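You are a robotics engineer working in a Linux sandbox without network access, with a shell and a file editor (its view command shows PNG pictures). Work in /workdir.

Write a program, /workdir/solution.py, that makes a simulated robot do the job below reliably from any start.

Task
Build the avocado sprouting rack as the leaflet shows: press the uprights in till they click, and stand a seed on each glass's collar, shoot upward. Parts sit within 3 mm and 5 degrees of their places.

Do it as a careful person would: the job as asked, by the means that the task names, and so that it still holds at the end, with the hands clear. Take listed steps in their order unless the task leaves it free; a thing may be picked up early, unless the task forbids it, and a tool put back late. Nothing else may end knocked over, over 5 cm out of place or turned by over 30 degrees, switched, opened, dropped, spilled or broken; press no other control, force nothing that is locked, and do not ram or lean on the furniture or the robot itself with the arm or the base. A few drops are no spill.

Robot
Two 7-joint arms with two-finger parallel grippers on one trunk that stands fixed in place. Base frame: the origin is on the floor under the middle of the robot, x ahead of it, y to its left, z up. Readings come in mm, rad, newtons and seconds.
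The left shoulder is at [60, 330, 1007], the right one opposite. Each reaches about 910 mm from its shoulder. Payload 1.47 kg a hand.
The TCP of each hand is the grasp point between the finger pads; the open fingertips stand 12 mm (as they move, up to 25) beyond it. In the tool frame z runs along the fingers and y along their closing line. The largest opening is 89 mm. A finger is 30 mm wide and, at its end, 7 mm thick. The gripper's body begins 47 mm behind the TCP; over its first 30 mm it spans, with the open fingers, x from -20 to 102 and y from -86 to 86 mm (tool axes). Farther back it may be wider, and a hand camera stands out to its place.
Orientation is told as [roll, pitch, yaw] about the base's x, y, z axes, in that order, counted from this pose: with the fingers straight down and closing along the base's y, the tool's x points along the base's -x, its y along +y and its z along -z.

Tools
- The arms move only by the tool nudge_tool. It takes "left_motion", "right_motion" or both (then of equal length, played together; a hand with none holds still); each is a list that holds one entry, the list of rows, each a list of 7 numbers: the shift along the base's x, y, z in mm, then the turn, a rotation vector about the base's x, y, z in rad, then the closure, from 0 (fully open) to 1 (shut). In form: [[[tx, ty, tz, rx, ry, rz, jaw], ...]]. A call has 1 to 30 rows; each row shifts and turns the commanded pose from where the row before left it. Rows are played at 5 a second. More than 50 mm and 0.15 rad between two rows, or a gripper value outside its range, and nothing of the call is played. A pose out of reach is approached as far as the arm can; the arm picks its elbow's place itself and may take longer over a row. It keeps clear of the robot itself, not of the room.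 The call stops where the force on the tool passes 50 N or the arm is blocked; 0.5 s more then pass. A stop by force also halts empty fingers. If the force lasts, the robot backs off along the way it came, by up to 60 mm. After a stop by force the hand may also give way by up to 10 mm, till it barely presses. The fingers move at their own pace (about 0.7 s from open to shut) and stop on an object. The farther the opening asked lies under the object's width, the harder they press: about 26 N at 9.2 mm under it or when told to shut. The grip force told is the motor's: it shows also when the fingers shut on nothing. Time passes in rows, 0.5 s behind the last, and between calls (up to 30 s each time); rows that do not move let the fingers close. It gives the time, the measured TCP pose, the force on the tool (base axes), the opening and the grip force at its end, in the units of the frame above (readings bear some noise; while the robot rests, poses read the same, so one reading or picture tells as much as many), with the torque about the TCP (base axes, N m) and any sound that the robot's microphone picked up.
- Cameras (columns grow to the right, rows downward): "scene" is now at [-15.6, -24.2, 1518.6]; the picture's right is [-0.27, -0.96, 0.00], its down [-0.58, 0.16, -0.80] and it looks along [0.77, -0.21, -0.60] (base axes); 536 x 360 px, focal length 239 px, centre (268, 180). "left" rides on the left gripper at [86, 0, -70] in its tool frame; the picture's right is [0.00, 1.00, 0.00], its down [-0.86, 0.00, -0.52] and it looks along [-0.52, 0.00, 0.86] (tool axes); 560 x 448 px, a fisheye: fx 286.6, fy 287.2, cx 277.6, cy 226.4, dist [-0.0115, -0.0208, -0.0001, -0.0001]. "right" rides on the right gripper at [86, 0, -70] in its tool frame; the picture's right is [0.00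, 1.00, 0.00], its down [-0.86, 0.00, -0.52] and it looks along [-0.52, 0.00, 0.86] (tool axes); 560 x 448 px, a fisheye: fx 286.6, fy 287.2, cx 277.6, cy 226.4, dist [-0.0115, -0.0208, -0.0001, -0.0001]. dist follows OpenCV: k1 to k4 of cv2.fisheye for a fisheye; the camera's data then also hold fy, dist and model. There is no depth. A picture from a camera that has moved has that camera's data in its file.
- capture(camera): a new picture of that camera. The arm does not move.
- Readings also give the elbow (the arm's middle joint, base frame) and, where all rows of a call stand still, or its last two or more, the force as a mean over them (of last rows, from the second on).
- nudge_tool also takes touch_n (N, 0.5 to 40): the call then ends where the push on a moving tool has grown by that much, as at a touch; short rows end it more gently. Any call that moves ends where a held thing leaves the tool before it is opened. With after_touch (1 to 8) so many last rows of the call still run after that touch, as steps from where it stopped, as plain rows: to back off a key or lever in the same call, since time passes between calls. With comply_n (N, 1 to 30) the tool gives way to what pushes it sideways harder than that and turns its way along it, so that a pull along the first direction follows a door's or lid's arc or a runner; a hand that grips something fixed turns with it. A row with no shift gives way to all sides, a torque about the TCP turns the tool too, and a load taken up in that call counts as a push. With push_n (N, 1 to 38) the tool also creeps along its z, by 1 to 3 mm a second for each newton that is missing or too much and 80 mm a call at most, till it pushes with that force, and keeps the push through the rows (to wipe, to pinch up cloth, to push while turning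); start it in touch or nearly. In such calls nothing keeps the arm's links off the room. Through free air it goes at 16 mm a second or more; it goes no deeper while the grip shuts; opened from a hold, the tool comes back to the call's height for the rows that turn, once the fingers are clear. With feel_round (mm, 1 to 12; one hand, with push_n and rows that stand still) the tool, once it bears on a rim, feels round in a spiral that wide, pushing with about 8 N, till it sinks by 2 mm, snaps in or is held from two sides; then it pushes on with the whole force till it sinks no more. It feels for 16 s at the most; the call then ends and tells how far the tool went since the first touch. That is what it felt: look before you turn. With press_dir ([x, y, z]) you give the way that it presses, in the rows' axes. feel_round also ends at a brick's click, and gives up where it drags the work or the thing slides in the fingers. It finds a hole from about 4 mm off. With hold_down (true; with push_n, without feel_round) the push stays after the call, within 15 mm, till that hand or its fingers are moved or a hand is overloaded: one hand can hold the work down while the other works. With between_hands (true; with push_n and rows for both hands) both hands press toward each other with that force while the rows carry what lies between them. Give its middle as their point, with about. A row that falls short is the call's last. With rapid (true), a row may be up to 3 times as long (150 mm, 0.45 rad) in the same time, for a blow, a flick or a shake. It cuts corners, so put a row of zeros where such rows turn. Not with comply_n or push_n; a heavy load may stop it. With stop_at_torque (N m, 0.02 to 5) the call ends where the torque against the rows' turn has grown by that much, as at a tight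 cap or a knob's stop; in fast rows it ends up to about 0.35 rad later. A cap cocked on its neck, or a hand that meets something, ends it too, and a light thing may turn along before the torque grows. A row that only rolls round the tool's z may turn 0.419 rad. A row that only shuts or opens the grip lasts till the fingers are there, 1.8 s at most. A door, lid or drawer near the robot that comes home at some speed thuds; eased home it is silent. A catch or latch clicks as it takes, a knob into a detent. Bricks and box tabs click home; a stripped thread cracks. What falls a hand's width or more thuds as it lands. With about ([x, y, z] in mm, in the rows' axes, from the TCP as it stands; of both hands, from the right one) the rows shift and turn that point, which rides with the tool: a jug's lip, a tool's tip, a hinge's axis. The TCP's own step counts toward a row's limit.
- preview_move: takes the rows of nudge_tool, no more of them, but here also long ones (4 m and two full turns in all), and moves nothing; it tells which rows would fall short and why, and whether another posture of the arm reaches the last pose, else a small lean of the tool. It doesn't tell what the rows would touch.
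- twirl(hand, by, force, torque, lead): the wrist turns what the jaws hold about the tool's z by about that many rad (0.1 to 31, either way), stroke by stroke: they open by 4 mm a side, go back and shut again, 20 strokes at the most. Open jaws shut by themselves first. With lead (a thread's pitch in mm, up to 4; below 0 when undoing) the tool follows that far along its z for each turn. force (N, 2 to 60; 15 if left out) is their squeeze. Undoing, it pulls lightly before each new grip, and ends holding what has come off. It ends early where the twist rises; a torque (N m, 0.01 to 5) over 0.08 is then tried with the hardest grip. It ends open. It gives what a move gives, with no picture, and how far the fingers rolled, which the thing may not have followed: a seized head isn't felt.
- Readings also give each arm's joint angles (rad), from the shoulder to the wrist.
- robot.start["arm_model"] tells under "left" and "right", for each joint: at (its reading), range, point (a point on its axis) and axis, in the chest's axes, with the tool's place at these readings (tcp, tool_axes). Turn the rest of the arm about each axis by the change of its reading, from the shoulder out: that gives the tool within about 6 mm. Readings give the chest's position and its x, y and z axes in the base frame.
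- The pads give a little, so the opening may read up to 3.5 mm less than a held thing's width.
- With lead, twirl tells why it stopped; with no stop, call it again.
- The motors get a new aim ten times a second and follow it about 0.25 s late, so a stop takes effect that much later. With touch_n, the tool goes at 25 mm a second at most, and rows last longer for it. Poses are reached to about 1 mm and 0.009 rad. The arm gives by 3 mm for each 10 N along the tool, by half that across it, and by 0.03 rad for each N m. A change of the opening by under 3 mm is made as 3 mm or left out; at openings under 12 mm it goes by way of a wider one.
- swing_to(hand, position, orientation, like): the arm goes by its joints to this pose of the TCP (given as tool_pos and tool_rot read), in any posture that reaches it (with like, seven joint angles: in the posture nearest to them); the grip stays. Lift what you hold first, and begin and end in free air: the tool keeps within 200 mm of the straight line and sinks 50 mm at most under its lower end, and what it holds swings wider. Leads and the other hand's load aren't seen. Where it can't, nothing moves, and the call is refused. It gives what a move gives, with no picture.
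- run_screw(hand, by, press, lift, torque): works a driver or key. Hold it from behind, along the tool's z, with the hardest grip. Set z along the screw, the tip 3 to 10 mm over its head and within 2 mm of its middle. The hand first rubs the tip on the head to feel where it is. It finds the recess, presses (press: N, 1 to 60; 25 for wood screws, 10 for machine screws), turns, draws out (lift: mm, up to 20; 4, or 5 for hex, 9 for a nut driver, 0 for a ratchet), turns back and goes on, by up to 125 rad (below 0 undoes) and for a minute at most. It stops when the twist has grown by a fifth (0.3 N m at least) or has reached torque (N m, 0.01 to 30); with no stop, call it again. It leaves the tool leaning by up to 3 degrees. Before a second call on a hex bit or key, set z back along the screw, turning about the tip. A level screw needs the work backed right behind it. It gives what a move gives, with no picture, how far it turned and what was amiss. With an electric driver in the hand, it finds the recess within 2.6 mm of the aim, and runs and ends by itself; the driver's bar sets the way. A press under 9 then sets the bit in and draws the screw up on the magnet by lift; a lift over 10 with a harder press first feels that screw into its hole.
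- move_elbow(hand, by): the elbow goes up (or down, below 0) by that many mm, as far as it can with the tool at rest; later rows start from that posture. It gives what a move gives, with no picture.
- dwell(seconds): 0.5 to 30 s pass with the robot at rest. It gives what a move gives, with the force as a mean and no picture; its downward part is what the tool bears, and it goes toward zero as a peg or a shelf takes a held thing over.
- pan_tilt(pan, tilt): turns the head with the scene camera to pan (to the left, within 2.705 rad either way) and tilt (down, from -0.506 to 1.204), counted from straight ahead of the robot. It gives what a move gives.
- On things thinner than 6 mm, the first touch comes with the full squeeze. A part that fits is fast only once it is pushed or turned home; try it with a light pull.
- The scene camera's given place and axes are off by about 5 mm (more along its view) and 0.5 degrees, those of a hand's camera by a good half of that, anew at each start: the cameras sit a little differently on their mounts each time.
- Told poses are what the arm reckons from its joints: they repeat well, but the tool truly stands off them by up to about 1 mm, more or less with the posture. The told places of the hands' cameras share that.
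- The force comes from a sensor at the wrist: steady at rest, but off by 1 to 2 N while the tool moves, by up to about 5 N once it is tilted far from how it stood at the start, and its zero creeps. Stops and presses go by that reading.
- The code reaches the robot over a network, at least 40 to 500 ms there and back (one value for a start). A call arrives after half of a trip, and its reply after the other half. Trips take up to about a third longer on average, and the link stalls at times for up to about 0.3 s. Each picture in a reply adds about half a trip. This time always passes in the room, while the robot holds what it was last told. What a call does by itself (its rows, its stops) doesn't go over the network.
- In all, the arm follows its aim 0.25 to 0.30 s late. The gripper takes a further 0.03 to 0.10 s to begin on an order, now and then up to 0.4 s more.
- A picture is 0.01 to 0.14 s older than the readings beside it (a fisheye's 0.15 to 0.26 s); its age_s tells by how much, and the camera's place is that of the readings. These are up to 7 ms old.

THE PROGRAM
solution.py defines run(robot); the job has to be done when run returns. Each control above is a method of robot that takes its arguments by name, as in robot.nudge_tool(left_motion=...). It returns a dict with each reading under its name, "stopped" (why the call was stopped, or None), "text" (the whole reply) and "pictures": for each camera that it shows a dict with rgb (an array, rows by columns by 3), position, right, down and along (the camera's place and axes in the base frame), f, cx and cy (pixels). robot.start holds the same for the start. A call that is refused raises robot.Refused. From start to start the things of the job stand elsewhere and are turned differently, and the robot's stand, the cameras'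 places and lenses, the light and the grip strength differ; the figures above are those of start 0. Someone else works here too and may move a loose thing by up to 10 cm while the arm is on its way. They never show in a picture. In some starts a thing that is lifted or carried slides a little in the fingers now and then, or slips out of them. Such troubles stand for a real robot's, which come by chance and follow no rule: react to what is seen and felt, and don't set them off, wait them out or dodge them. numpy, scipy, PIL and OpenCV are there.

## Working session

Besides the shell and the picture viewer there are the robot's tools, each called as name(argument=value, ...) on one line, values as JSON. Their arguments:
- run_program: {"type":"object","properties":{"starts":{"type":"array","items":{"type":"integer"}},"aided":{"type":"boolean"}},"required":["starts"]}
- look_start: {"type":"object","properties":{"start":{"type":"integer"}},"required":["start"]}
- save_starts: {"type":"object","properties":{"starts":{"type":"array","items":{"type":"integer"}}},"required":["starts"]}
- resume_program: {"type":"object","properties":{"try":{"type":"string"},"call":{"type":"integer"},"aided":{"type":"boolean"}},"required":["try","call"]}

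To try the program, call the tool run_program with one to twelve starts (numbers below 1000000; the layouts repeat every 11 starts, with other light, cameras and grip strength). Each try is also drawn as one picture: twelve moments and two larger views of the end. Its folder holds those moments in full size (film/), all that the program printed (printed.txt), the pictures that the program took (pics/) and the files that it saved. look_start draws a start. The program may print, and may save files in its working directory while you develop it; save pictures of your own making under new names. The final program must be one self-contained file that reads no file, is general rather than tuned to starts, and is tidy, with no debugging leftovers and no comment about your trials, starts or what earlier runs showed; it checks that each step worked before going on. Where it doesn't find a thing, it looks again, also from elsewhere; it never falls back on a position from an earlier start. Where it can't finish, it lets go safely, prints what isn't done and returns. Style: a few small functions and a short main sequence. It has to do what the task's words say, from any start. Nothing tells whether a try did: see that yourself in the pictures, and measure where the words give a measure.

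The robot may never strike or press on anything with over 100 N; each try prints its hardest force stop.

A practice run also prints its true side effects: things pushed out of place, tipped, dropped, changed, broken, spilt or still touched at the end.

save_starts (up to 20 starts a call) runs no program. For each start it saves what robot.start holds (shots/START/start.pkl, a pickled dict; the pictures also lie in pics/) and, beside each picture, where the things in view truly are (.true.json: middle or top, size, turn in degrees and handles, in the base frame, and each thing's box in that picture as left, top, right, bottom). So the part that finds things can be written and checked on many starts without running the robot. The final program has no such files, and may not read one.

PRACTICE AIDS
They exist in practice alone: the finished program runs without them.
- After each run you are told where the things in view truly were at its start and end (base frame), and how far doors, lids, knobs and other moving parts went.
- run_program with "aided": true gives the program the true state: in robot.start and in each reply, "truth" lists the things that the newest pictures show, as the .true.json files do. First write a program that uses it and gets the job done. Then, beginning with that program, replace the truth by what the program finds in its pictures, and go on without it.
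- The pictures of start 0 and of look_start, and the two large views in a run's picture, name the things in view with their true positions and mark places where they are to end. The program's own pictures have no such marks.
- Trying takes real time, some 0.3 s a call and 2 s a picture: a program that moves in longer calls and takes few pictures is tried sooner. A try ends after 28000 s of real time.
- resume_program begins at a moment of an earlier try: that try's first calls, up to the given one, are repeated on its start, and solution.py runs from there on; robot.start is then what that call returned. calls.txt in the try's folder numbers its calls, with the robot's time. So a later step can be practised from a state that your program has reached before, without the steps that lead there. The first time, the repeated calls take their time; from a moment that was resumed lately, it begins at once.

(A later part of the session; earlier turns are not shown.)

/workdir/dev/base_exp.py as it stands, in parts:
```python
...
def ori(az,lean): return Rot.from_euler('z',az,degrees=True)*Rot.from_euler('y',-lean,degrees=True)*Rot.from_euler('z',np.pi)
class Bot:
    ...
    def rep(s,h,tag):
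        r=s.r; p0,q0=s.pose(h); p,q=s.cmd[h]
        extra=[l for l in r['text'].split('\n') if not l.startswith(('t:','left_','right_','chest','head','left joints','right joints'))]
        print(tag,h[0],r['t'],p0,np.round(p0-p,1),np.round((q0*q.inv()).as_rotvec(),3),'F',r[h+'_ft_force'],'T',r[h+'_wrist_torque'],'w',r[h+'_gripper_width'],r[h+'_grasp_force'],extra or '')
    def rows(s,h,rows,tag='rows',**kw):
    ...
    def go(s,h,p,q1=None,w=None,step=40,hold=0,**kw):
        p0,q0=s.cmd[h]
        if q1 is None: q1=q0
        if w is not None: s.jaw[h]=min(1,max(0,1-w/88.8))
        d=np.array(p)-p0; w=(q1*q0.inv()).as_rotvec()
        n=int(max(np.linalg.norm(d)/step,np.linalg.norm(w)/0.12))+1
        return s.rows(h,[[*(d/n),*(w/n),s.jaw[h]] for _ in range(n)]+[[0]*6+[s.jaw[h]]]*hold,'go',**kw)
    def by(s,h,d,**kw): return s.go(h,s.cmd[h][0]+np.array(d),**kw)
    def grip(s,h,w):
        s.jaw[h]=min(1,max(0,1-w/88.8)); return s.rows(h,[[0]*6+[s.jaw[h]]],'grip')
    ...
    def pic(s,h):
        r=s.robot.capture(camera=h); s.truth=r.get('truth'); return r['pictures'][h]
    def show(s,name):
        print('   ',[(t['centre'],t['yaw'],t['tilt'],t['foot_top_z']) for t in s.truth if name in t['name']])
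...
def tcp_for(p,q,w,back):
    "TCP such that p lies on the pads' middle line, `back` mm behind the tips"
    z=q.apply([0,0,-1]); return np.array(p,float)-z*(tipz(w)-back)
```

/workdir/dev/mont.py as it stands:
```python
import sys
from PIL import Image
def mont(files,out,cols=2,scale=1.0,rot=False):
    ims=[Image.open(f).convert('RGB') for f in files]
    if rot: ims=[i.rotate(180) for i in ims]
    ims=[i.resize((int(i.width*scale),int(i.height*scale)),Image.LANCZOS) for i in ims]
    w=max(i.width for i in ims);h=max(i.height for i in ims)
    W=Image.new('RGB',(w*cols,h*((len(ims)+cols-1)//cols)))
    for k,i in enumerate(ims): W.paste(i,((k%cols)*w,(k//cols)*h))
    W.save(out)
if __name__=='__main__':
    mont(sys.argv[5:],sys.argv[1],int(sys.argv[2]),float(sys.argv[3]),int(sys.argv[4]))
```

```bash
cd /workdir; d=$(ls -d runs/* | tail -1); echo $d; cut -c1-330 $d/printed.txt | head -68; cd $d/pics; python3 /workdir/dev/mont.py /workdir/pics/a.png 4 0.85 0 $(ls *.png | grep -v ^000 | head -16)
```

```text
runs/006_start0
still r 94.8 [ 703.7 -214.2  812.1] [-0.1 -0.3 -2.5] [-0.002 -0.011  0.001] F [-6.0, -2.2, 18.8] T [-0.04, -0.09, 0.07] w 12.0 26.1 ['heard: snap']
still r 97.0 [ 705.3 -214.2  807.2] [ 1.6  0.  -4.9] [ 0.    -0.002 -0.002] F [-4.9, -2.0, 18.8] T [-0.1, -0.14, 0.02] w 12.0 25.8 
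grip r 98.9 [ 705.2 -214.2  807.3] [-0.1  0.   0.1] [ 0.    -0.003  0.   ] F [0.0, -0.1, 0.6] T [0.01, 0.05, 0.0] w 30.1 0.0 
go r 100.1 [ 701.8 -214.5  861.3] [ -3.5  -0.3 -15.9] [-0.003  0.025  0.001] F [0.3, -0.4, 0.6] T [0.04, 0.08, 0.01] w 30.1 0.1 
    [([700.0, 86.0, 803.0], -90.0, 0, [762.0, 843.0]), ([704.0, -214.0, 803.0], -90.0, 0, [762.0, 843.0])]
    [([702.0, -64.0, 764.0], -89.0, 0, [754.0, 774.0])]
go r 102.3 [ 596.8 -150.2  934.2] [ -3.2  -0.2 -15.8] [-0.015  0.012 -0.006] F [0.8, -0.7, 0.3] T [0.04, 0.11, 0.06] w 72.3 0.2 
go r 104.7 [588.8 -68.6 864.3] [ -3.2   0.5 -15.9] [-0.025 -0.004 -0.003] F [0.3, -0.6, 0.1] T [0.09, 0.03, 0.0] w 72.3 0.2 
go r 107.1 [589.9 -68.4 773.5] [-2.1  0.7 -6.7] [-0.024  0.004 -0.001] F [-4.7, -6.0, 18.2] T [-0.23, 0.45, 0.03] w 75.2 9.2 
grip r 108.3 [591.6 -68.7 778.1] [-0.4  0.4 -2.1] [-0.039 -0.002 -0.004] F [0.6, -2.3, 5.6] T [0.27, 0.26, 0.0] w 57.9 25.6 ['stops so far: 1, the hardest at 50 N', 'stopped in row 1 (right hand): the force on the tool passed its limit at 50 N (the readings are from after the stop); the commanded pose is now the measured one']
go r 110.6 [590.3 -68.7 886.1] [-1.3  0.  -2. ] [0.004 0.005 0.001] F [0.5, -0.5, -1.2] T [0.06, 0.08, 0.0] w 57.9 25.8 ['stops so far: 1, the hardest at 50 N']
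    [([590.0, -65.0, 868.0], -90.0, 0, [861.0, 875.0])]
go r 111.9 [700.7 -66.8 888.1] [-1.3  1.3 -2.1] [0.004 0.005 0.001] F [0.4, -0.5, -0.9] T [0.07, 0.04, 0.01] w 57.9 25.8 ['stops so far: 1, the hardest at 50 N']
go r 113.2 [700.  -67.9 872.1] [-2.   0.2 -2.1] [0.004 0.005 0.001] F [0.4, -0.6, -1.4] T [0.07, 0.05, 0.01] w 57.9 25.1 ['stops so far: 1, the hardest at 50 N']
    [([701.0, -65.0, 854.0], -90.0, 0, [847.0, 861.0])]
    [([700.0, 86.0, 803.0], -90.0, 0, [762.0, 843.0]), ([704.0, -214.0, 803.0], -90.0, 0, [762.0, 843.0])]
go r 114.5 [700.5 -67.9 869.5] [-1.5  0.2 -1.7] [0.004 0.005 0.001] F [0.4, -0.6, -1.1] T [0.09, 0.03, 0.01] w 57.9 25.5 ['stops so far: 1, the hardest at 50 N']
go r 115.8 [700.6 -67.7 866.8] [-1.4  0.4 -1.4] [0.002 0.005 0.001] F [0.3, -0.7, -0.8] T [0.04, 0.04, -0.01] w 57.9 25.6 ['stops so far: 1, the hardest at 50 N']
go r 117.0 [700.1 -67.5 863.9] [-1.9  0.6 -1.3] [-0.003  0.003  0.002] F [0.3, -0.2, 0.4] T [-0.1, 0.01, 0.01] w 57.9 25.5 ['stops so far: 1, the hardest at 50 N']
go r 118.2 [700.2 -67.9 860.9] [-1.8  0.2 -1.3] [-0.001  0.006  0.001] F [0.5, 0.1, 0.4] T [-0.14, -0.01, 0.06] w 57.9 25.8 ['stops so far: 1, the hardest at 50 N']
go r 119.5 [700.2 -67.6 858.1] [-1.8  0.5 -1.1] [-0.001  0.004  0.001] F [0.9, 0.3, 1.2] T [-0.14, -0.02, 0.03] w 57.9 25.7 ['stops so far: 1, the hardest at 50 N']
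go r 120.7 [700.7 -67.5 857.6] [-1.3  0.6  1.4] [0.001 0.002 0.   ] F [-1.2, -0.9, 5.0] T [-0.09, 0.01, 0.03] w 57.9 25.4 ['stops so far: 1, the hardest at 50 N']
go r 122.0 [701.2 -68.3 851.5] [-0.8 -0.2 -1.7] [0.011 0.004 0.006] F [2.4, -0.6, 0.9] T [0.28, 0.02, 0.14] w 57.9 26.2 ['stops so far: 1, the hardest at 50 N']
go r 123.2 [700.6 -68.1 849.1] [-1.4 -0.  -1.1] [0.011 0.005 0.006] F [2.7, -1.1, 1.7] T [0.3, 0.02, 0.16] w 57.9 25.6 ['stops so far: 1, the hardest at 50 N']
go r 124.5 [700.6 -68.1 847.5] [-1.4 -0.   0.3] [0.009 0.005 0.004] F [0.8, -1.3, 3.7] T [0.17, 0.09, 0.12] w 57.9 25.6 ['stops so far: 1, the hardest at 50 N']
    [([701.0, -65.0, 830.0], -90.0, 0, [824.0, 836.0])]
    [([700.0, 86.0, 803.0], -90.0, 0, [762.0, 843.0]), ([702.0, -214.0, 803.0], -90.0, 0, [762.0, 843.0])]
grip r 126.5 [700.4 -68.  847.4] [-1.6  0.1  0.2] [0.009 0.007 0.007] F [0.3, -0.7, -0.1] T [0.1, 0.04, 0.0] w 71.5 0.1 ['stops so far: 1, the hardest at 50 N']
go r 128.1 [700.7 -67.5 925.7] [-1.3  0.6 -1.5] [0.002 0.002 0.002] F [0.3, -0.6, -0.1] T [0.09, 0.03, 0.0] w 71.5 0.0 ['stops so far: 1, the hardest at 50 N']
    [([701.0, -65.0, 830.0], -90.0, 0, [824.0, 836.0])]
go r 131.7 [ 498.9 -349.2  998.3] [-1.1  0.8 -1.7] [ 0.009 -0.007  0.   ] F [0.0, -0.5, 0.2] T [0.07, 0.01, 0.01] w 71.5 0.0 ['stops so far: 1, the hardest at 50 N']
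go l 134.7 [690.7 178.9 975.9] [-0.4  0.2 -0.1] [-0.003  0.005  0.001] F [-0.2, 0.2, 0.8] T [0.03, 0.04, 0.0] w 57.9 0.0 ['stops so far: 1, the hardest at 50 N']
go l 136.5 [690.9 178.3 856.2] [-0.2 -0.4  0.2] [-0.003  0.005  0.001] F [0.0, 0.0, 0.9] T [0.05, 0.08, 0.0] w 57.9 0.1 ['stops so far: 1, the hardest at 50 N']
grip l 138.2 [690.9 178.4 856.5] [-0.2 -0.3  0.5] [-0.003  0.005  0.001] F [-0.1, 0.2, 0.9] T [0.03, 0.08, 0.0] w 41.6 25.3 ['stops so far: 1, the hardest at 50 N']
go l 140.2 [690.9 178.6 976.7] [-0.2 -0.1  0.7] [-0.002  0.004  0.002] F [0.1, -0.3, -0.1] T [0.09, 0.09, 0.02] w 41.6 25.6 ['stops so far: 1, the hardest at 50 N']
    [([695.0, 176.0, 926.0], -90.0, 0, [874.0, 978.0]), ([695.0, 256.0, 806.0], -90.0, 0, [754.0, 858.0]), ([775.0, 176.0, 806.0], -90.0, 0, [754.0, 858.0]), ([775.0, 256.0, 806.0], -90.0, 0, [754.0, 858.0])]
go l 142.8 [ 698.6 -165.9  976.7] [0.5 0.4 0.7] [ 0.003 -0.002 -0.001] F [0.2, -0.3, -0.4] T [0.07, 0.05, 0.03] w 41.6 25.7 ['stops so far: 1, the hardest at 50 N']
go l 144.0 [ 698.2 -166.1  948.2] [0.1 0.2 0.2] [ 0.001 -0.001 -0.002] F [0.1, 0.1, 0.0] T [0.04, 0.09, 0.0] w 41.6 25.9 ['stops so far: 1, the hardest at 50 N']
    [([703.0, -169.0, 898.0], -90.0, 1, [845.0, 950.0]), ([695.0, 256.0, 806.0], -90.0, 0, [754.0, 858.0]), ([775.0, 176.0, 806.0], -90.0, 0, [754.0, 858.0]), ([775.0, 256.0, 806.0], -90.0, 0, [754.0, 858.0])]
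go l 148.8 [ 698.6 -166.8  864.4] [ 0.5 -0.5 11.4] [ 0.001 -0.001 -0.002] F [0.0, -0.2, 1.0] T [0.06, 0.08, 0.02] w 41.6 25.7 ['stops so far: 1, the hardest at 50 N', "stopped in row 20 (left hand): the force on the tool changed by as much as was asked; the commanded pose now lies on the row's line, as far along as the tool got"
    [([703.0, -169.0, 814.0], -90.0, 0, [762.0, 866.0]), ([695.0, 256.0, 806.0], -90.0, 0, [754.0, 858.0]), ([775.0, 176.0, 806.0], -90.0, 0, [754.0, 858.0]), ([775.0, 256.0, 806.0], -90.0, 0, [754.0, 858.0])]
grip l 149.9 [ 698.6 -166.8  864.3] [ 0.   0.  -0.1] [0. 0. 0.] F [-0.1, -0.2, 0.9] T [0.07, 0.07, 0.03] w 56.0 0.1 ['stops so far: 1, the hardest at 50 N']
go l 151.6 [ 698.3 -166.   954.4] [-0.3  0.8  0. ] [0. 0. 0.] F [0.1, 0.0, 0.4] T [0.03, 0.05, 0.01] w 56.0 0.0 ['stops so far: 1, the hardest at 50 N']
    [([703.0, -169.0, 813.0], -90.0, 0, [761.0, 865.0]), ([695.0, 256.0, 806.0], -90.0, 0, [754.0, 858.0]), ([775.0, 176.0, 806.0], -90.0, 0, [754.0, 858.0]), ([775.0, 256.0, 806.0], -90.0, 0, [754.0, 858.0])]
go l 154.5 [771.2 178.6 976.8] [-0.5  0.7  0.2] [-0.    -0.004  0.001] F [-0.2, -0.2, 0.7] T [0.04, 0.03, 0.02] w 59.2 0.1 ['stops so far: 1, the hardest at 50 N']
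go l 156.5 [770.6 178.2 856.7] [-1.1  0.3  0.1] [-0.    -0.004  0.001] F [0.0, -0.1, 0.7] T [0.04, 0.06, 0.01] w 59.2 0.2 ['stops so far: 1, the hardest at 50 N']
grip l 158.2 [770.6 178.3 856.9] [-1.1  0.4  0.3] [-0.    -0.004  0.001] F [0.1, 0.0, 0.8] T [0.03, 0.07, 0.0] w 41.9 25.7 ['stops so far: 1, the hardest at 50 N']
go l 160.3 [770.5 178.6 976.4] [-1.2  0.7 -0.2] [0.    0.001 0.   ] F [-0.1, 0.1, -0.5] T [0.0, 0.03, 0.0] w 41.9 25.6 ['stops so far: 1, the hardest at 50 N']
    [([703.0, -169.0, 813.0], -90.0, 0, [761.0, 865.0]), ([695.0, 256.0, 806.0], -90.0, 0, [754.0, 858.0]), ([775.0, 176.0, 926.0], -90.0, 0, [873.0, 978.0]), ([775.0, 256.0, 806.0], -90.0, 0, [754.0, 858.0])]
go l 163.4 [698.3 -96.5 976.6] [-0.4  0.6 -0. ] [0.    0.001 0.   ] F [-0.2, -0.2, -0.6] T [0.04, 0.0, 0.03] w 41.9 26.2 ['stops so far: 1, the hardest at 50 N']
go l 165.5 [698.4 -97.2 948.6] [-0.3 -0.1 -0. ] [0.    0.001 0.   ] F [0.0, 0.0, -0.5] T [0.01, 0.04, 0.01] w 41.9 25.7 ['stops so far: 1, the hardest at 50 N']
    [([703.0, -169.0, 813.0], -90.0, 0, [761.0, 865.0]), ([695.0, 256.0, 806.0], -90.0, 0, [754.0, 858.0]), ([703.0, -100.0, 898.0], -90.0, 0, [846.0, 950.0]), ([775.0, 256.0, 806.0], -90.0, 0, [754.0, 858.0])]
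go l 169.9 [699.  -96.7 870.7] [ 0.3  0.4 17.1] [0.    0.001 0.002] F [-0.2, 0.2, -0.1] T [0.01, 0.05, 0.0] w 41.9 26.3 ['stops so far: 1, the hardest at 50 N', "stopped in row 19 (left hand): the force on the tool changed by as much as was asked; the commanded pose now lies on the row's line, as far along as the tool got"]
    [([703.0, -169.0, 813.0], -90.0, 0, [761.0, 865.0]), ([695.0, 256.0, 806.0], -90.0, 0, [754.0, 858.0]), ([703.0, -99.0, 820.0], -90.0, 1, [768.0, 873.0]), ([775.0, 256.0, 806.0], -90.0, 0, [754.0, 858.0])]
grip l 171.1 [698.9 -96.6 872.2] [-0.1  0.1  1.5] [0. 0. 0.] F [0.0, 0.2, 0.5] T [-0.01, 0.05, -0.01] w 56.3 0.0 ['stops so far: 1, the hardest at 50 N']
go l 172.7 [698.2 -96.4 961.9] [-0.8  0.3  1.2] [0. 0. 0.] F [0.1, 0.0, 0.7] T [0.03, 0.06, 0.0] w 56.3 0.0 ['stops so far: 1, the hardest at 50 N']
    [([703.0, -169.0, 813.0], -90.0, 0, [761.0, 865.0]), ([695.0, 256.0, 806.0], -90.0, 0, [754.0, 858.0]), ([702.0, -99.0, 813.0], -90.0, 0, [761.0, 865.0]), ([775.0, 256.0, 806.0], -90.0, 0, [754.0, 858.0])]
go l 175.7 [690.6 256.6 978.3] [-1.4 -0.5  1.4] [-0.006 -0.003  0.003] F [-0.1, 0.0, 0.2] T [0.0, 0.01, 0.01] w 56.3 0.0 ['stops so far: 1, the hardest at 50 N']
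go l 178.2 [691.2 257.  857.9] [-0.8 -0.1  1. ] [-0.003 -0.001  0.002] F [-0.2, 0.0, 0.6] T [0.02, 0.02, 0.01] w 59.2 0.1 ['stops so far: 1, the hardest at 50 N']
grip l 179.9 [691.2 257.  857.9] [-0.8 -0.1  1. ] [-0.001 -0.001  0.003] F [-0.2, 0.1, 0.6] T [0.01, 0.0, 0.01] w 41.6 26.2 ['stops so far: 1, the hardest at 50 N']
go l 182.0 [691.4 256.5 977.9] [-0.6 -0.6  1. ] [-0.001 -0.001  0.003] F [0.0, -0.2, -0.4] T [0.04, 0.03, 0.01] w 41.6 26.1 ['stops so far: 1, the hardest at 50 N']
    [([703.0, -169.0, 813.0], -90.0, 0, [761.0, 865.0]), ([695.0, 255.0, 926.0], -90.0, 0, [874.0, 978.0]), ([702.0, -99.0, 813.0], -90.0, 0, [761.0, 865.0]), ([775.0, 256.0, 806.0], -90.0, 0, [754.0, 858.0])]
go l 185.1 [698.3 -27.1 978. ] [-0.7  0.8  1.1] [-0.003 -0.001  0.002] F [-0.1, -0.2, -0.4] T [0.04, 0.03, 0.02] w 41.6 25.8 ['stops so far: 1, the hardest at 50 N']
go l 187.2 [697.9 -28.2 950. ] [-1.1 -0.3  1.1] [-0.001 -0.001  0.003] F [0.0, -0.2, -0.2] T [0.04, 0.06, 0.02] w 41.6 26.1 ['stops so far: 1, the hardest at 50 N']
    [([703.0, -169.0, 813.0], -90.0, 0, [761.0, 865.0]), ([702.0, -30.0, 898.0], -90.0, 0, [846.0, 950.0]), ([702.0, -99.0, 813.0], -90.0, 0, [761.0, 865.0]), ([775.0, 256.0, 806.0], -90.0, 0, [754.0, 858.0])]
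go l 191.9 [698.8 -28.5 865.4] [-0.2 -0.6 11.5] [-0.004 -0.003  0.002] F [-0.1, -0.2, 0.7] T [0.03, 0.0, 0.02] w 41.6 25.4 ['stops so far: 1, the hardest at 50 N', "stopped in row 20 (left hand): the force on the tool changed by as much as was asked; the commanded pose now lies on the row's line, as far along as the tool got"]
    [([703.0, -169.0, 813.0], -90.0, 0, [761.0, 865.0]), ([702.0, -30.0, 814.0], -90.0, 0, [761.0, 866.0]), ([702.0, -99.0, 813.0], -90.0, 0, [761.0, 865.0]), ([775.0, 256.0, 806.0], -90.0, 0, [754.0, 858.0])]
grip l 193.1 [698.8 -28.5 865.4] [0. 0. 0.] [ 0. -0.  0.] F [0.0, -0.1, 0.6] T [0.03, 0.04, 0.01] w 56.0 0.1 ['stops so far: 1, the hardest at 50 N']
```

View /workdir/pics/a.png

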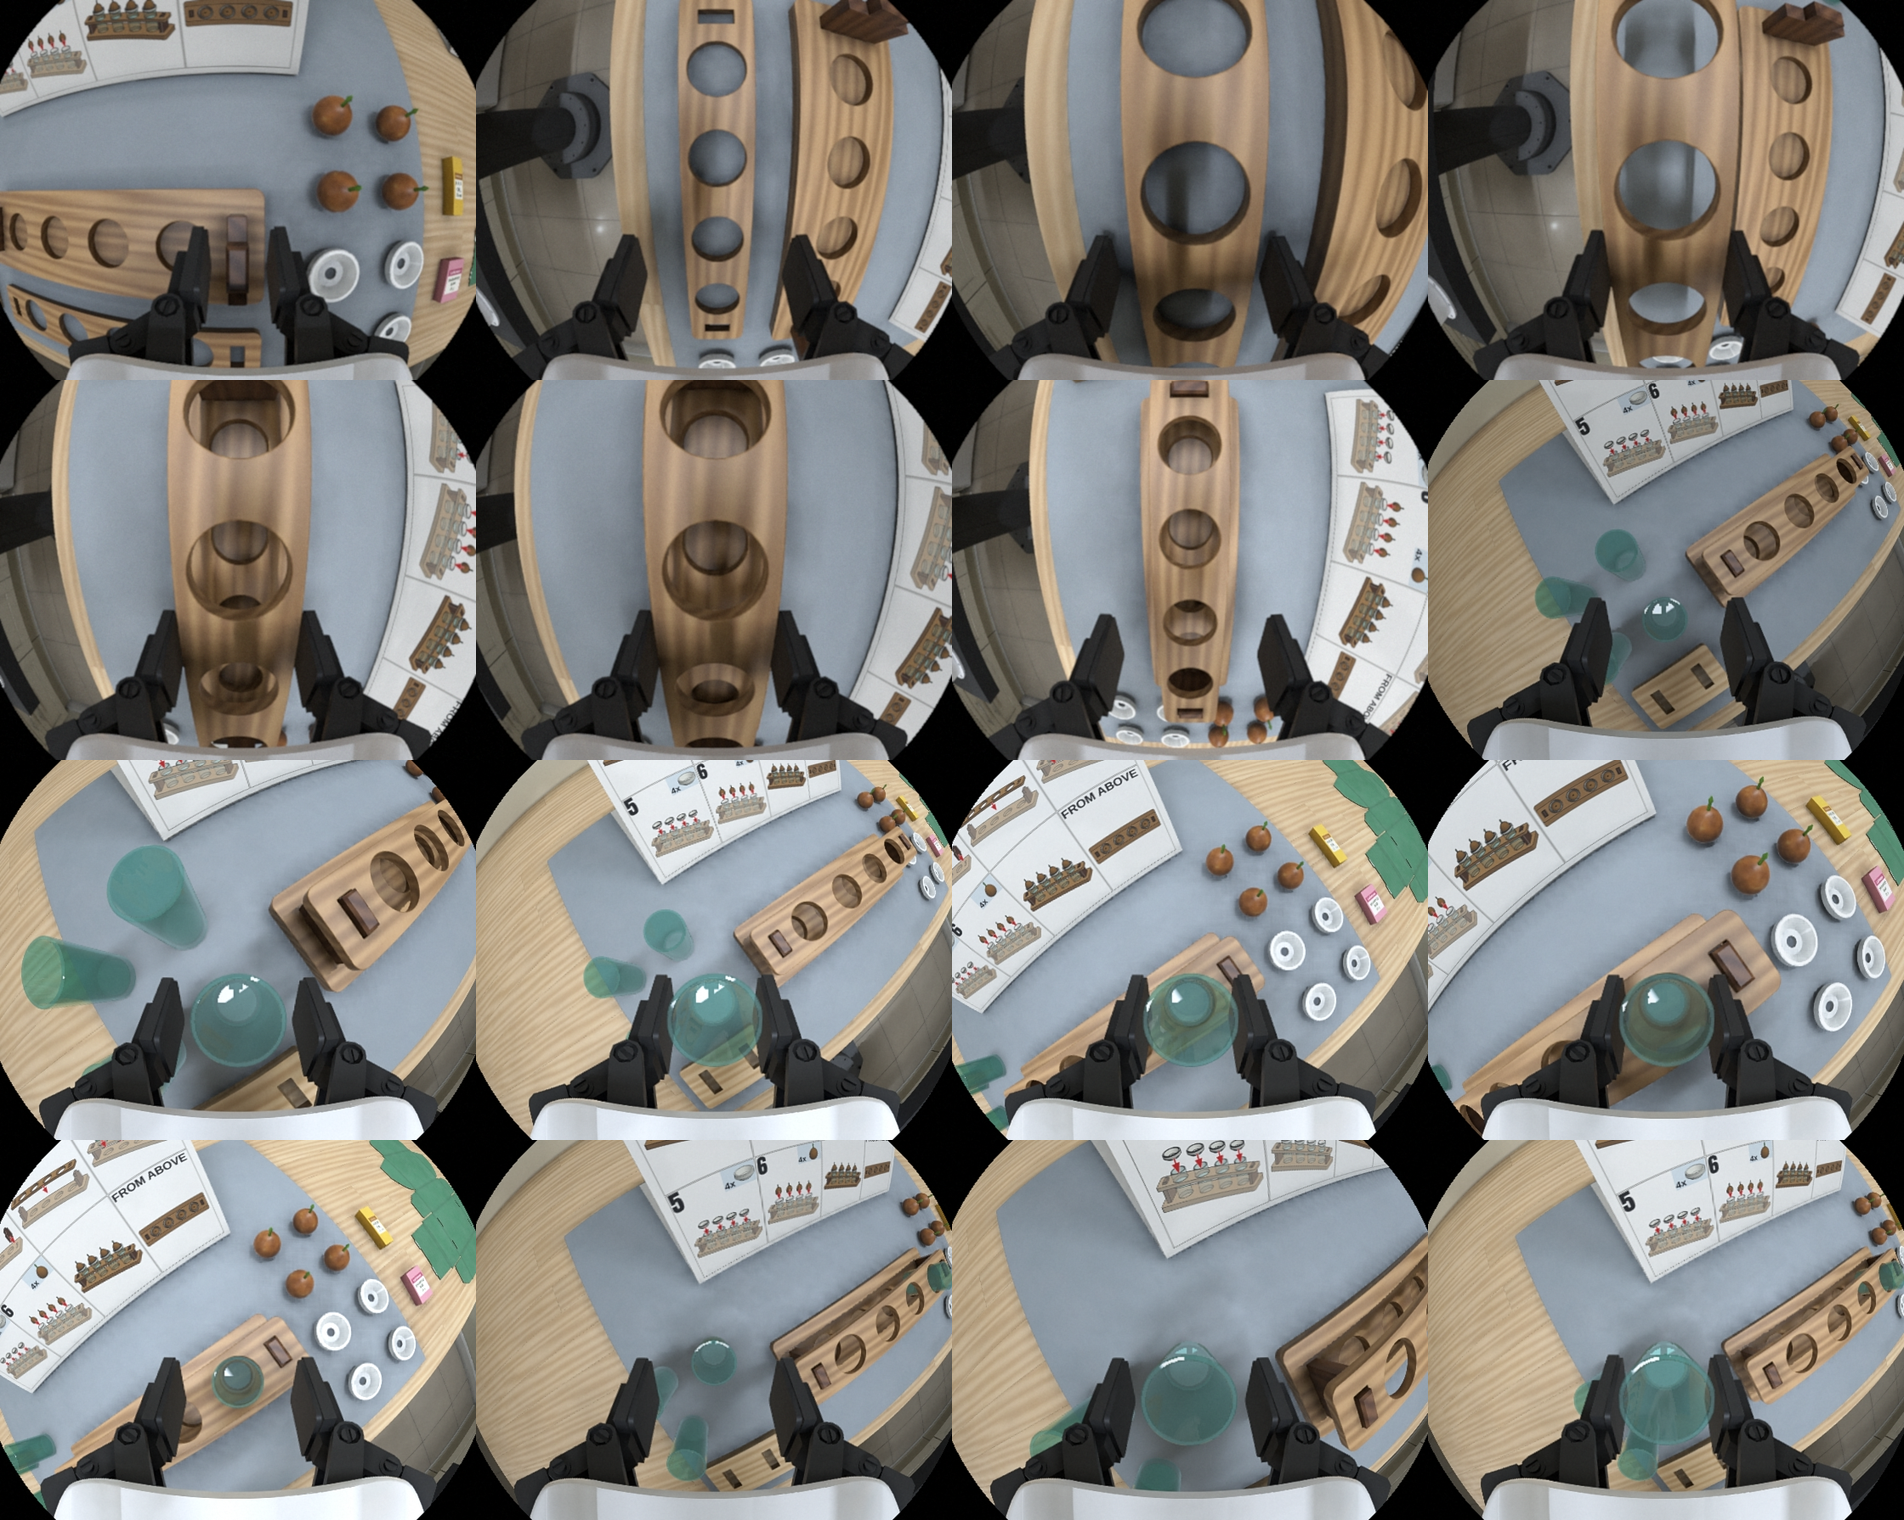

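```bash
cd /workdir; tail -2 runs/006_start0/calls.txt; sed -i "s/if not l.startswith(('t:',/if not l.startswith(('stops so','t:',/; s/print(tag,h\[0\],r\['t'\],p0/extra=[e[:70] for e in extra]; print(tag,h[0],r['t'],p0/" dev/base_exp.py
cat dev/base_exp.py > solution.py; cat >> solution.py <<'EOF'
def run(robot):
    b=Bot(robot); h='right'; b.jaw[h]=0.2; b.jaw['left']=0.37
    for (x,y),hy,az,lean in [((594,-300),41,30,22),((676,-300),-30,25,15),((594,-385),-99,20,8),((676,-385),-169,10,0)]:
        q=ori(az,lean); g=tcp_for([x,y,770],q,49,9)
        b.go(h,g+[0,0,140],q,w=63); b.go(h,g+[0,0,80],hold=2); b.pic(h)
        b.go(h,g,hold=2); b.grip(h,0)
        b.by(h,[0,0,140],step=25,hold=2); b.pic(h); b.show('collar')
        t=g+[702-x,hy-y,0]
        b.go(h,t+[0,0,140]); b.go(h,t+[0,0,118],hold=2); b.pic(h); b.show('collar')
        b.by(h,[0,0,-25],step=2,touch_n=2); b.pic(h); b.show('collar')
        b.grip(h,58); b.by(h,[0,0,70],hold=2); b.pic(h); b.show('collar')
    b.go(h,[650,-330,950]); b.go(h,[600,-300,950],ori(60,60)); b.go(h,[660,-260,850],ori(60,90),w=88,hold=2); b.pic(h)
    b.go(h,[600,-300,950],ori(60,60));b.go(h,[650,-330,950],ori(0,10))
EOF
```

```text
151 215.5 s capture
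152 219.2 s nudge_tool
```

resume_program(try="runs/006_start0", call=152, aided=true)

```text
start 0: the program ran to its end; ended at 311 s after 66 calls; force stops 1, the hardest at 50 N; side effects: none; picture: runs/007_start0/film.png
truly, at the start (base frame, mm): rack base middle [702.0, -64.0, 764.0], turned -90.0 degrees; sprouting glass middle [695.0, 176.0, 806.0], turned -90.0 degrees; sprouting glass middle [695.0, 256.0, 806.0], turned -90.0 degrees; sprouting glass middle [775.0, 176.0, 806.0], turned -90.0 degrees; sprouting glass middle [775.0, 256.0, 806.0], turned -90.0 degrees; rack rail middle [592.0, -65.0, 760.0], turned -90.0 degrees; seed collar middle [594.0, -300.0, 763.0], turned -90.0 degrees; sprouted seed middle [750.0, -299.0, 785.0], turned -90.0 degrees; seed collar middle [594.0, -385.0, 763.0], turned -90.0 degrees; sprouted seed middle [750.0, -369.0, 785.0], turned -40.0 degrees; seed collar middle [676.0, -300.0, 763.0], turned -90.0 degrees; sprouted seed middle [818.0, -299.0, 785.0], turned 10.0 degrees; seed collar middle [676.0, -385.0, 763.0], turned -90.0 degrees; sprouted seed middle [818.0, -369.0, 785.0], turned 60.0 degrees; rack upright middle [598.0, 247.0, 800.0], turned -90.0 degrees; rack upright middle [598.0, 183.0, 800.0], turned -90.0 degrees
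truly, at the end (base frame, mm): rack base middle [701.0, -64.0, 764.0], turned -90.0 degrees; sprouting glass middle [703.0, -169.0, 813.0], turned -89.0 degrees; sprouting glass middle [702.0, -30.0, 813.0], turned -90.0 degrees; sprouting glass middle [703.0, -100.0, 813.0], turned -84.0 degrees; sprouting glass middle [701.0, 41.0, 813.0], turned -90.0 degrees; rack rail middle [701.0, -64.0, 830.0], turned -90.0 degrees; seed collar middle [702.0, 41.0, 867.0], turned -89.0 degrees; sprouted seed middle [750.0, -299.0, 785.0], turned -90.0 degrees; seed collar middle [626.0, -323.0, 763.0], turned 39.0 degrees; sprouted seed middle [750.0, -369.0, 785.0], turned -40.0 degrees; seed collar middle [702.0, -30.0, 867.0], turned -90.0 degrees; sprouted seed middle [818.0, -299.0, 785.0], turned 10.0 degrees; seed collar middle [702.0, -169.0, 867.0], turned -90.0 degrees; sprouted seed middle [818.0, -369.0, 785.0], turned 60.0 degrees; rack upright middle [700.0, 86.0, 803.0], turned -90.0 degrees; rack upright middle [702.0, -214.0, 803.0], turned -90.0 degrees
04] F [-0.3, -0.4, -0.5] T [0.05, -0.06, -0.02] w 63.7 0.1 
grip r 286.6 [ 676.1 -384.5  783. ] [ 0.1  0.5 -0.8] [-0.001 -0.004 -0.004] F [-0.5, -0.3, -0.5] T [0.05, -0.07, -0.03] w 48.3 26.1 
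go r 288.8 [ 676.2 -384.4  923. ] [ 0.2  0.6 -0.8] [-0.001 -0.004 -0.004] F [-0.1, -0.4, -0.5] T [0.04, -0.02, -0.01] w 48.3 26.1 
    [([702.0, 41.0, 867.0], -89.0, 0, [857.0, 876.0]), ([626.0, -323.0, 763.0], 39.0, 0, [754.0, 773.0]), ([702.0, -30.0, 867.0], -90.0, 0, [857.0, 876.0]), ([676.0, -385.0, 903.0], -90.0, 0, [894.0, 913.0])]
go r 291.6 [ 701.6 -168.8  923.4] [-0.4  0.2 -0.4] [-0.001 -0.004 -0.004] F [-0.1, -0.3, -0.4] T [0.03, -0.03, -0.02] w 48.3 25.8 
go r 293.6 [ 702.  -168.9  900.7] [ 0.   0.1 -1.1] [-0.001 -0.004 -0.004] F [0.0, -0.4, -0.8] T [0.04, -0.02, -0.01] w 48.3 25.7 
    [([702.0, 41.0, 867.0], -89.0, 0, [857.0, 876.0]), ([626.0, -323.0, 763.0], 39.0, 0, [754.0, 773.0]), ([702.0, -30.0, 867.0], -90.0, 0, [857.0, 876.0]), ([702.0, -169.0, 881.0], -90.0, 0, [872.0, 891.0])]
go r 296.3 [ 701.9 -168.8  886.5] [-0.1  0.2  9.7] [-0.001 -0.004 -0.004] F [0.2, -0.1, 0.4] T [0.04, -0.05, -0.01] w 48.3 25.9 ['stopped in row 10 (right hand): the force on the tool changed by as mu']
    [([702.0, 41.0, 867.0], -89.0, 0, [857.0, 876.0]), ([626.0, -323.0, 763.0], 39.0, 0, [754.0, 773.0]), ([702.0, -30.0, 867.0], -90.0, 0, [857.0, 876.0]), ([702.0, -169.0, 867.0], -90.0, 0, [857.0, 876.0])]
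grip r 297.6 [ 701.8 -168.7  886.5] [-0.1  0.1  0. ] [0. 0. 0.] F [0.0, -0.2, -0.4] T [0.03, -0.01, -0.01] w 58.4 0.1 
go r 299.0 [ 701.7 -168.8  956.4] [-0.2  0.  -0.1] [0. 0. 0.] F [-0.2, -0.5, -0.3] T [0.06, -0.05, -0.02] w 58.4 0.1 
    [([702.0, 41.0, 867.0], -89.0, 0, [857.0, 876.0]), ([626.0, -323.0, 763.0], 39.0, 0, [754.0, 773.0]), ([702.0, -30.0, 867.0], -90.0, 0, [857.0, 876.0]), ([702.0, -169.0, 867.0], -90.0, 0, [857.0, 876.0])]
go r 300.9 [ 649.5 -330.5  949.6] [-0.5 -0.5 -0.4] [-0.     0.001 -0.001] F [-0.4, -0.5, -0.2] T [0.06, -0.06, -0.02] w 58.4 0.1 
go r 304.1 [ 599.7 -299.7  950.6] [-0.3  0.3  0.6] [-0.006 -0.002  0.003] F [0.9, -1.5, 0.2] T [0.08, 0.08, 0.18] w 58.4 0.0 
go r 306.1 [ 660.2 -259.7  849.8] [ 0.2  0.3 -0.2] [-0.002  0.001 -0.001] F [1.3, -1.7, 0.3] T [-0.05, 0.01, 0.28] w 88.3 0.1 
go r 307.9 [ 599.1 -299.5  949.5] [-0.9  0.5 -0.5] [-0.004  0.     0.001] F [0.9, -1.5, 0.2] T [0.06, 0.06, 0.19] w 88.3 0.0 
go r 311.0 [ 649.8 -330.2  949.9] [-0.2 -0.2 -0.1] [-0.     0.004  0.005] F [-0.1, -0.5, -0.2] T [0.08, -0.03, -0.01] w 88.3 0.0
```

```bash
cd /workdir; d=$(ls -d runs/* | tail -1); echo $d; cut -c1-230 $d/printed.txt | head -30; cd $d/pics; python3 /workdir/dev/mont.py /workdir/pics/a.png 4 0.85 0 $(ls *.png | grep -v ^000 | sed -n '1,5p;16,21p')
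```

```text
runs/007_start0
go r 221.1 [ 589.2 -301.9  923.5] [-0.3  0.7  0.7] [-0.001 -0.     0.002] F [0.1, -1.0, 0.4] T [0.14, 0.01, 0.04] w 62.7 0.1 
go r 222.5 [ 589.2 -302.6  862.8] [-0.3 -0.   0. ] [-0.001 -0.    -0.   ] F [0.0, -0.9, -0.1] T [0.12, 0.0, 0.04] w 62.7 0.0 
go r 224.3 [ 589.3 -302.6  783. ] [-0.2 -0.   0.2] [-0.001 -0.    -0.   ] F [-0.1, -0.9, 0.0] T [0.12, -0.01, 0.04] w 62.7 0.1 
grip r 225.9 [ 588.9 -302.5  782.8] [-0.6  0.1  0. ] [ 0. -0. -0.] F [-0.3, -0.6, 0.0] T [0.12, -0.04, 0.03] w 48.3 25.6 
go r 228.1 [ 589.2 -302.4  922.7] [-0.3  0.2 -0.1] [-0.001 -0.    -0.   ] F [-0.1, -0.6, -0.4] T [0.09, -0.02, 0.02] w 48.3 25.9 
    [([594.0, -300.0, 903.0], -90.0, 1, [894.0, 913.0]), ([594.0, -385.0, 763.0], -90.0, 0, [754.0, 773.0]), ([676.0, -300.0, 763.0], -90.0, 0, [754.0, 773.0]), ([676.0, -385.0, 763.0], -90.0, 0, [754.0, 773.0])]
go r 230.7 [697.6  37.7 922.1] [ 0.1 -0.7 -0.7] [-0.002 -0.001 -0.001] F [0.0, -1.0, -0.3] T [0.13, -0.03, 0.03] w 48.3 25.7 
go r 231.9 [697.1  38.9 900.3] [-0.4  0.5 -0.5] [-0.001 -0.    -0.   ] F [0.0, -1.0, -0.2] T [0.13, 0.0, 0.03] w 48.3 25.3 
    [([702.0, 41.0, 881.0], -90.0, 1, [871.0, 891.0]), ([594.0, -385.0, 763.0], -90.0, 0, [754.0, 773.0]), ([676.0, -300.0, 763.0], -90.0, 0, [754.0, 773.0]), ([676.0, -385.0, 763.0], -90.0, 0, [754.0, 773.0])]
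go r 234.7 [697.6  38.9 886.4] [ 0.1  0.5 10.6] [ 0. -0. -0.] F [-0.1, -1.0, 0.6] T [0.14, -0.01, 0.03] w 48.3 25.6 ['stopped in row 10 (right hand): the force on the tool changed by as mu']
    [([702.0, 41.0, 867.0], -90.0, 1, [857.0, 877.0]), ([594.0, -385.0, 763.0], -90.0, 0, [754.0, 773.0]), ([676.0, -300.0, 763.0], -90.0, 0, [754.0, 773.0]), ([676.0, -385.0, 763.0], -90.0, 0, [754.0, 773.0])]
grip r 235.9 [697.5  38.9 886.3] [-0.1  0.  -0.1] [ 0.  0. -0.] F [-0.1, -0.9, 0.0] T [0.13, -0.01, 0.02] w 57.6 0.1 
go r 237.3 [697.4  38.6 956.5] [-0.2 -0.3  0.1] [ 0.  0. -0.] F [-0.2, -0.7, -0.1] T [0.08, -0.05, 0.02] w 57.6 0.0 
    [([702.0, 41.0, 867.0], -89.0, 0, [857.0, 876.0]), ([594.0, -385.0, 763.0], -90.0, 0, [754.0, 773.0]), ([676.0, -300.0, 763.0], -90.0, 0, [754.0, 773.0]), ([676.0, -385.0, 763.0], -90.0, 0, [754.0, 773.0])]
go r 239.9 [ 671.6 -300.9  922.6] [-1.2  0.6 -0.7] [0.001 0.002 0.004] F [-0.1, -0.1, -0.2] T [0.04, -0.03, -0.01] w 62.7 0.0 
go r 241.3 [ 671.7 -301.6  863.2] [-1.1 -0.1 -0.1] [-0.002  0.003  0.001] F [-0.3, -0.5, -0.1] T [0.07, -0.06, 0.0] w 62.7 0.0 
go r 243.1 [ 671.6 -301.8  782.4] [-1.2 -0.3 -0.9] [-0.002  0.003  0.001] F [-0.3, -0.5, -0.2] T [0.07, -0.07, 0.0] w 62.7 0.0 
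grip r 244.7 [ 671.6 -301.7  782.7] [-1.2 -0.2 -0.6] [-0.002  0.003  0.001] F [-0.2, -0.6, 0.0] T [0.08, -0.05, 0.01] w 48.3 25.3 
go r 246.9 [ 672.1 -301.3  922.6] [-0.7  0.2 -0.7] [-0.002  0.003  0.001] F [0.0, -0.6, -0.3] T [0.08, -0.02, 0.0] w 48.3 26.2 
    [([702.0, 41.0, 867.0], -89.0, 0, [857.0, 876.0]), ([594.0, -385.0, 763.0], -90.0, 0, [754.0, 773.0]), ([676.0, -300.0, 903.0], -90.0, 0, [894.0, 913.0]), ([676.0, -385.0, 763.0], -90.0, 0, [754.0, 773.0])]
go r 249.9 [698.8 -32.8 922.3] [ 0.  -1.3 -1. ] [-0.002  0.003  0.001] F [-0.3, -0.8, -0.6] T [0.12, -0.06, 0.01] w 48.3 25.9 
go r 251.9 [698.1 -31.4 901.1] [-0.7  0.1 -0.2] [-0.003  0.003  0.002] F [-0.1, -0.7, -0.4] T [0.1, -0.03, 0.0] w 48.3 25.8 
    [([702.0, 41.0, 867.0], -89.0, 0, [857.0, 876.0]), ([594.0, -385.0, 763.0], -90.0, 0, [754.0, 773.0]), ([702.0, -30.0, 882.0], -90.0, 0, [872.0, 891.0]), ([676.0, -385.0, 763.0], -90.0, 0, [754.0, 773.0])]
go r 254.7 [698.1 -31.3 886.2] [-0.7  0.2  9.9] [-0.002  0.003  0.002] F [0.0, -0.5, 0.5] T [0.07, 0.0, 0.0] w 48.3 26.0 ['stopped in row 10 (right hand): the force on the tool changed by as mu']
    [([702.0, 41.0, 867.0], -89.0, 0, [857.0, 876.0]), ([594.0, -385.0, 763.0], -90.0, 0, [754.0, 773.0]), ([702.0, -30.0, 867.0], -90.0, 0, [857.0, 877.0]), ([676.0, -385.0, 763.0], -90.0, 0, [754.0, 773.0])]
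grip r 255.9 [698.1 -31.3 886.1] [ 0.   0.  -0.1] [0. 0. 0.] F [0.0, -0.4, -0.1] T [0.05, -0.01, 0.0] w 58.4 0.0 
go r 257.3 [697.9 -31.4 956.5] [-0.2 -0.1  0.3] [0. 0. 0.] F [-0.1, -0.7, -0.1] T [0.08, -0.02, 0.01] w 58.4 0.1 
    [([702.0, 41.0, 867.0], -89.0, 0, [857.0, 876.0]), ([594.0, -385.0, 763.0], -90.0, 0, [754.0, 773.0]), ([702.0, -30.0, 867.0], -90.0, 0, [857.0, 876.0]), ([676.0, -385.0, 763.0], -90.0, 0, [754.0, 773.0])]
go r 260.1 [ 592.1 -385.8  922.8] [-0.1 -0.1 -0.8] [ 0.004 -0.006  0.004] F [-0.1, -0.3, 0.0] T [0.04, -0.02, 0.0] w 63.7 0.1 
go r 261.5 [ 592.2 -385.2  863.3] [-0.   0.5 -0.3] [ 0.004 -0.006  0.004] F [-0.1, -0.7, -0.2] T [0.09, -0.02, 0.0] w 63.7 0.1 
```

View /workdir/pics/a.png

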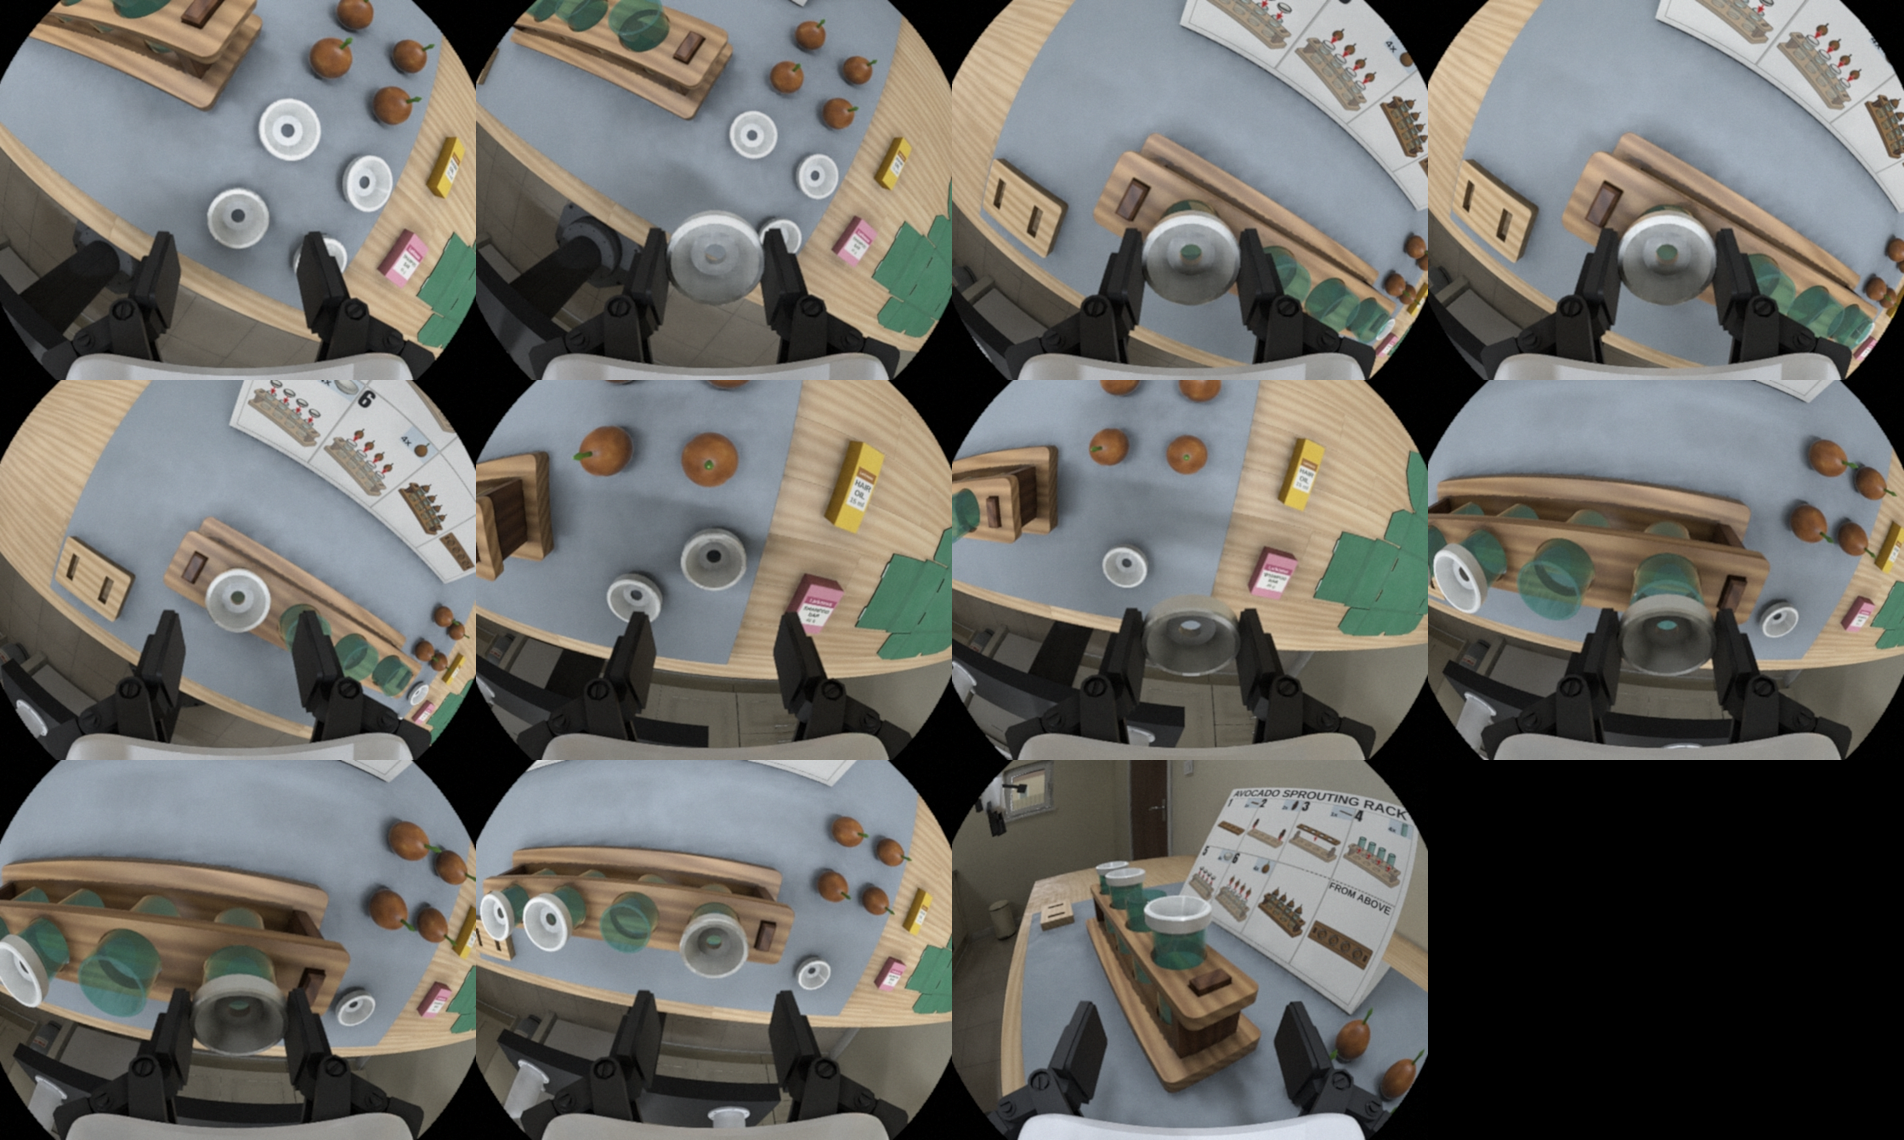

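```bash
cd /workdir; d=runs/007_start0; cut -c1-260 $d/printed.txt | sed -n 31,43p; sed -n 183,200p $d/calls.txt; cd $d/pics; python3 /workdir/dev/mont.py /workdir/pics/a.png 3 0.85 0 $(ls *.png | grep -v ^000 | sed -n '11,13p')
```

```text
go r 263.3 [ 591.9 -385.4  783.2] [-0.3  0.3 -0.4] [ 0.005 -0.002 -0.003] F [-0.2, -0.5, -0.2] T [0.07, -0.03, 0.0] w 63.7 0.1 
grip r 264.7 [ 591.9 -385.4  783.1] [-0.3  0.3 -0.5] [ 0.003 -0.002 -0.003] F [-0.2, -0.5, -0.1] T [0.07, -0.04, 0.0] w 0.0 21.1 
go r 267.0 [ 592.4 -385.7  922.7] [ 0.2 -0.  -0.9] [ 0.003 -0.002 -0.003] F [-0.3, -0.3, -0.4] T [0.05, -0.05, -0.01] w 0.0 21.7 
    [([702.0, 41.0, 867.0], -89.0, 0, [857.0, 876.0]), ([626.0, -323.0, 763.0], 39.0, 0, [754.0, 773.0]), ([702.0, -30.0, 867.0], -90.0, 0, [857.0, 876.0]), ([676.0, -385.0, 763.0], -90.0, 0, [754.0, 773.0])]
go r 270.1 [700.6 -99.5 923.6] [ 0.4  0.2 -0. ] [ 0.003 -0.002 -0.003] F [-0.5, -0.4, -0.3] T [0.05, -0.08, -0.02] w 0.0 21.1 
go r 272.2 [699.9 -98.7 901.2] [-0.3  1.  -0.4] [ 0.003 -0.002 -0.003] F [-0.1, -0.6, -0.3] T [0.09, -0.03, 0.0] w 0.0 21.0 
    [([702.0, 41.0, 867.0], -89.0, 0, [857.0, 876.0]), ([626.0, -323.0, 763.0], 39.0, 0, [754.0, 773.0]), ([702.0, -30.0, 867.0], -90.0, 0, [857.0, 876.0]), ([676.0, -385.0, 763.0], -90.0, 0, [754.0, 773.0])]
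go r 275.5 [700.4 -99.2 875.8] [ 0.2  0.5 -0.8] [ 0.002 -0.001 -0.003] F [-0.3, -0.4, -0.2] T [0.06, -0.06, 0.0] w 0.0 20.7 
    [([702.0, 41.0, 867.0], -89.0, 0, [857.0, 876.0]), ([626.0, -323.0, 763.0], 39.0, 0, [754.0, 773.0]), ([702.0, -30.0, 867.0], -90.0, 0, [857.0, 876.0]), ([676.0, -385.0, 763.0], -90.0, 0, [754.0, 773.0])]
grip r 277.7 [ 701.7 -100.6  879.2] [ 1.5 -0.9  2.6] [ 0.001 -0.011 -0.006] F [2.4, -2.9, 1.7] T [0.11, -0.07, -0.02] w 60.5 0.0 
go r 279.1 [700.3 -99.2 946.2] [ 0.1  0.5 -0.4] [ 0.003 -0.002 -0.001] F [-0.3, -0.4, -0.2] T [0.06, -0.07, -0.01] w 58.4 0.1 
    [([702.0, 41.0, 867.0], -89.0, 0, [857.0, 876.0]), ([626.0, -323.0, 763.0], 39.0, 0, [754.0, 773.0]), ([702.0, -30.0, 867.0], -90.0, 0, [857.0, 876.0]), ([676.0, -385.0, 763.0], -90.0, 0, [754.0, 773.0])]
go r 281.6 [ 676.  -385.4  922.6] [ 0.  -0.4 -1.2] [ 0.004 -0.004 -0.005] F [-0.3, -1.0, -0.3] T [0.11, -0.04, -0.02] w 63.7 0.1 
183 260.1 s nudge_tool
184 261.5 s nudge_tool
185 261.6 s capture
186 263.3 s nudge_tool
187 264.7 s nudge_tool
188 267.0 s nudge_tool
189 267.0 s capture
190 270.1 s nudge_tool
191 272.2 s nudge_tool
192 272.3 s capture
193 275.5 s nudge_tool
194 275.6 s capture
195 277.7 s nudge_tool
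196 279.1 s nudge_tool
197 279.2 s capture
198 281.6 s nudge_tool
199 283.0 s nudge_tool
200 283.1 s capture
```

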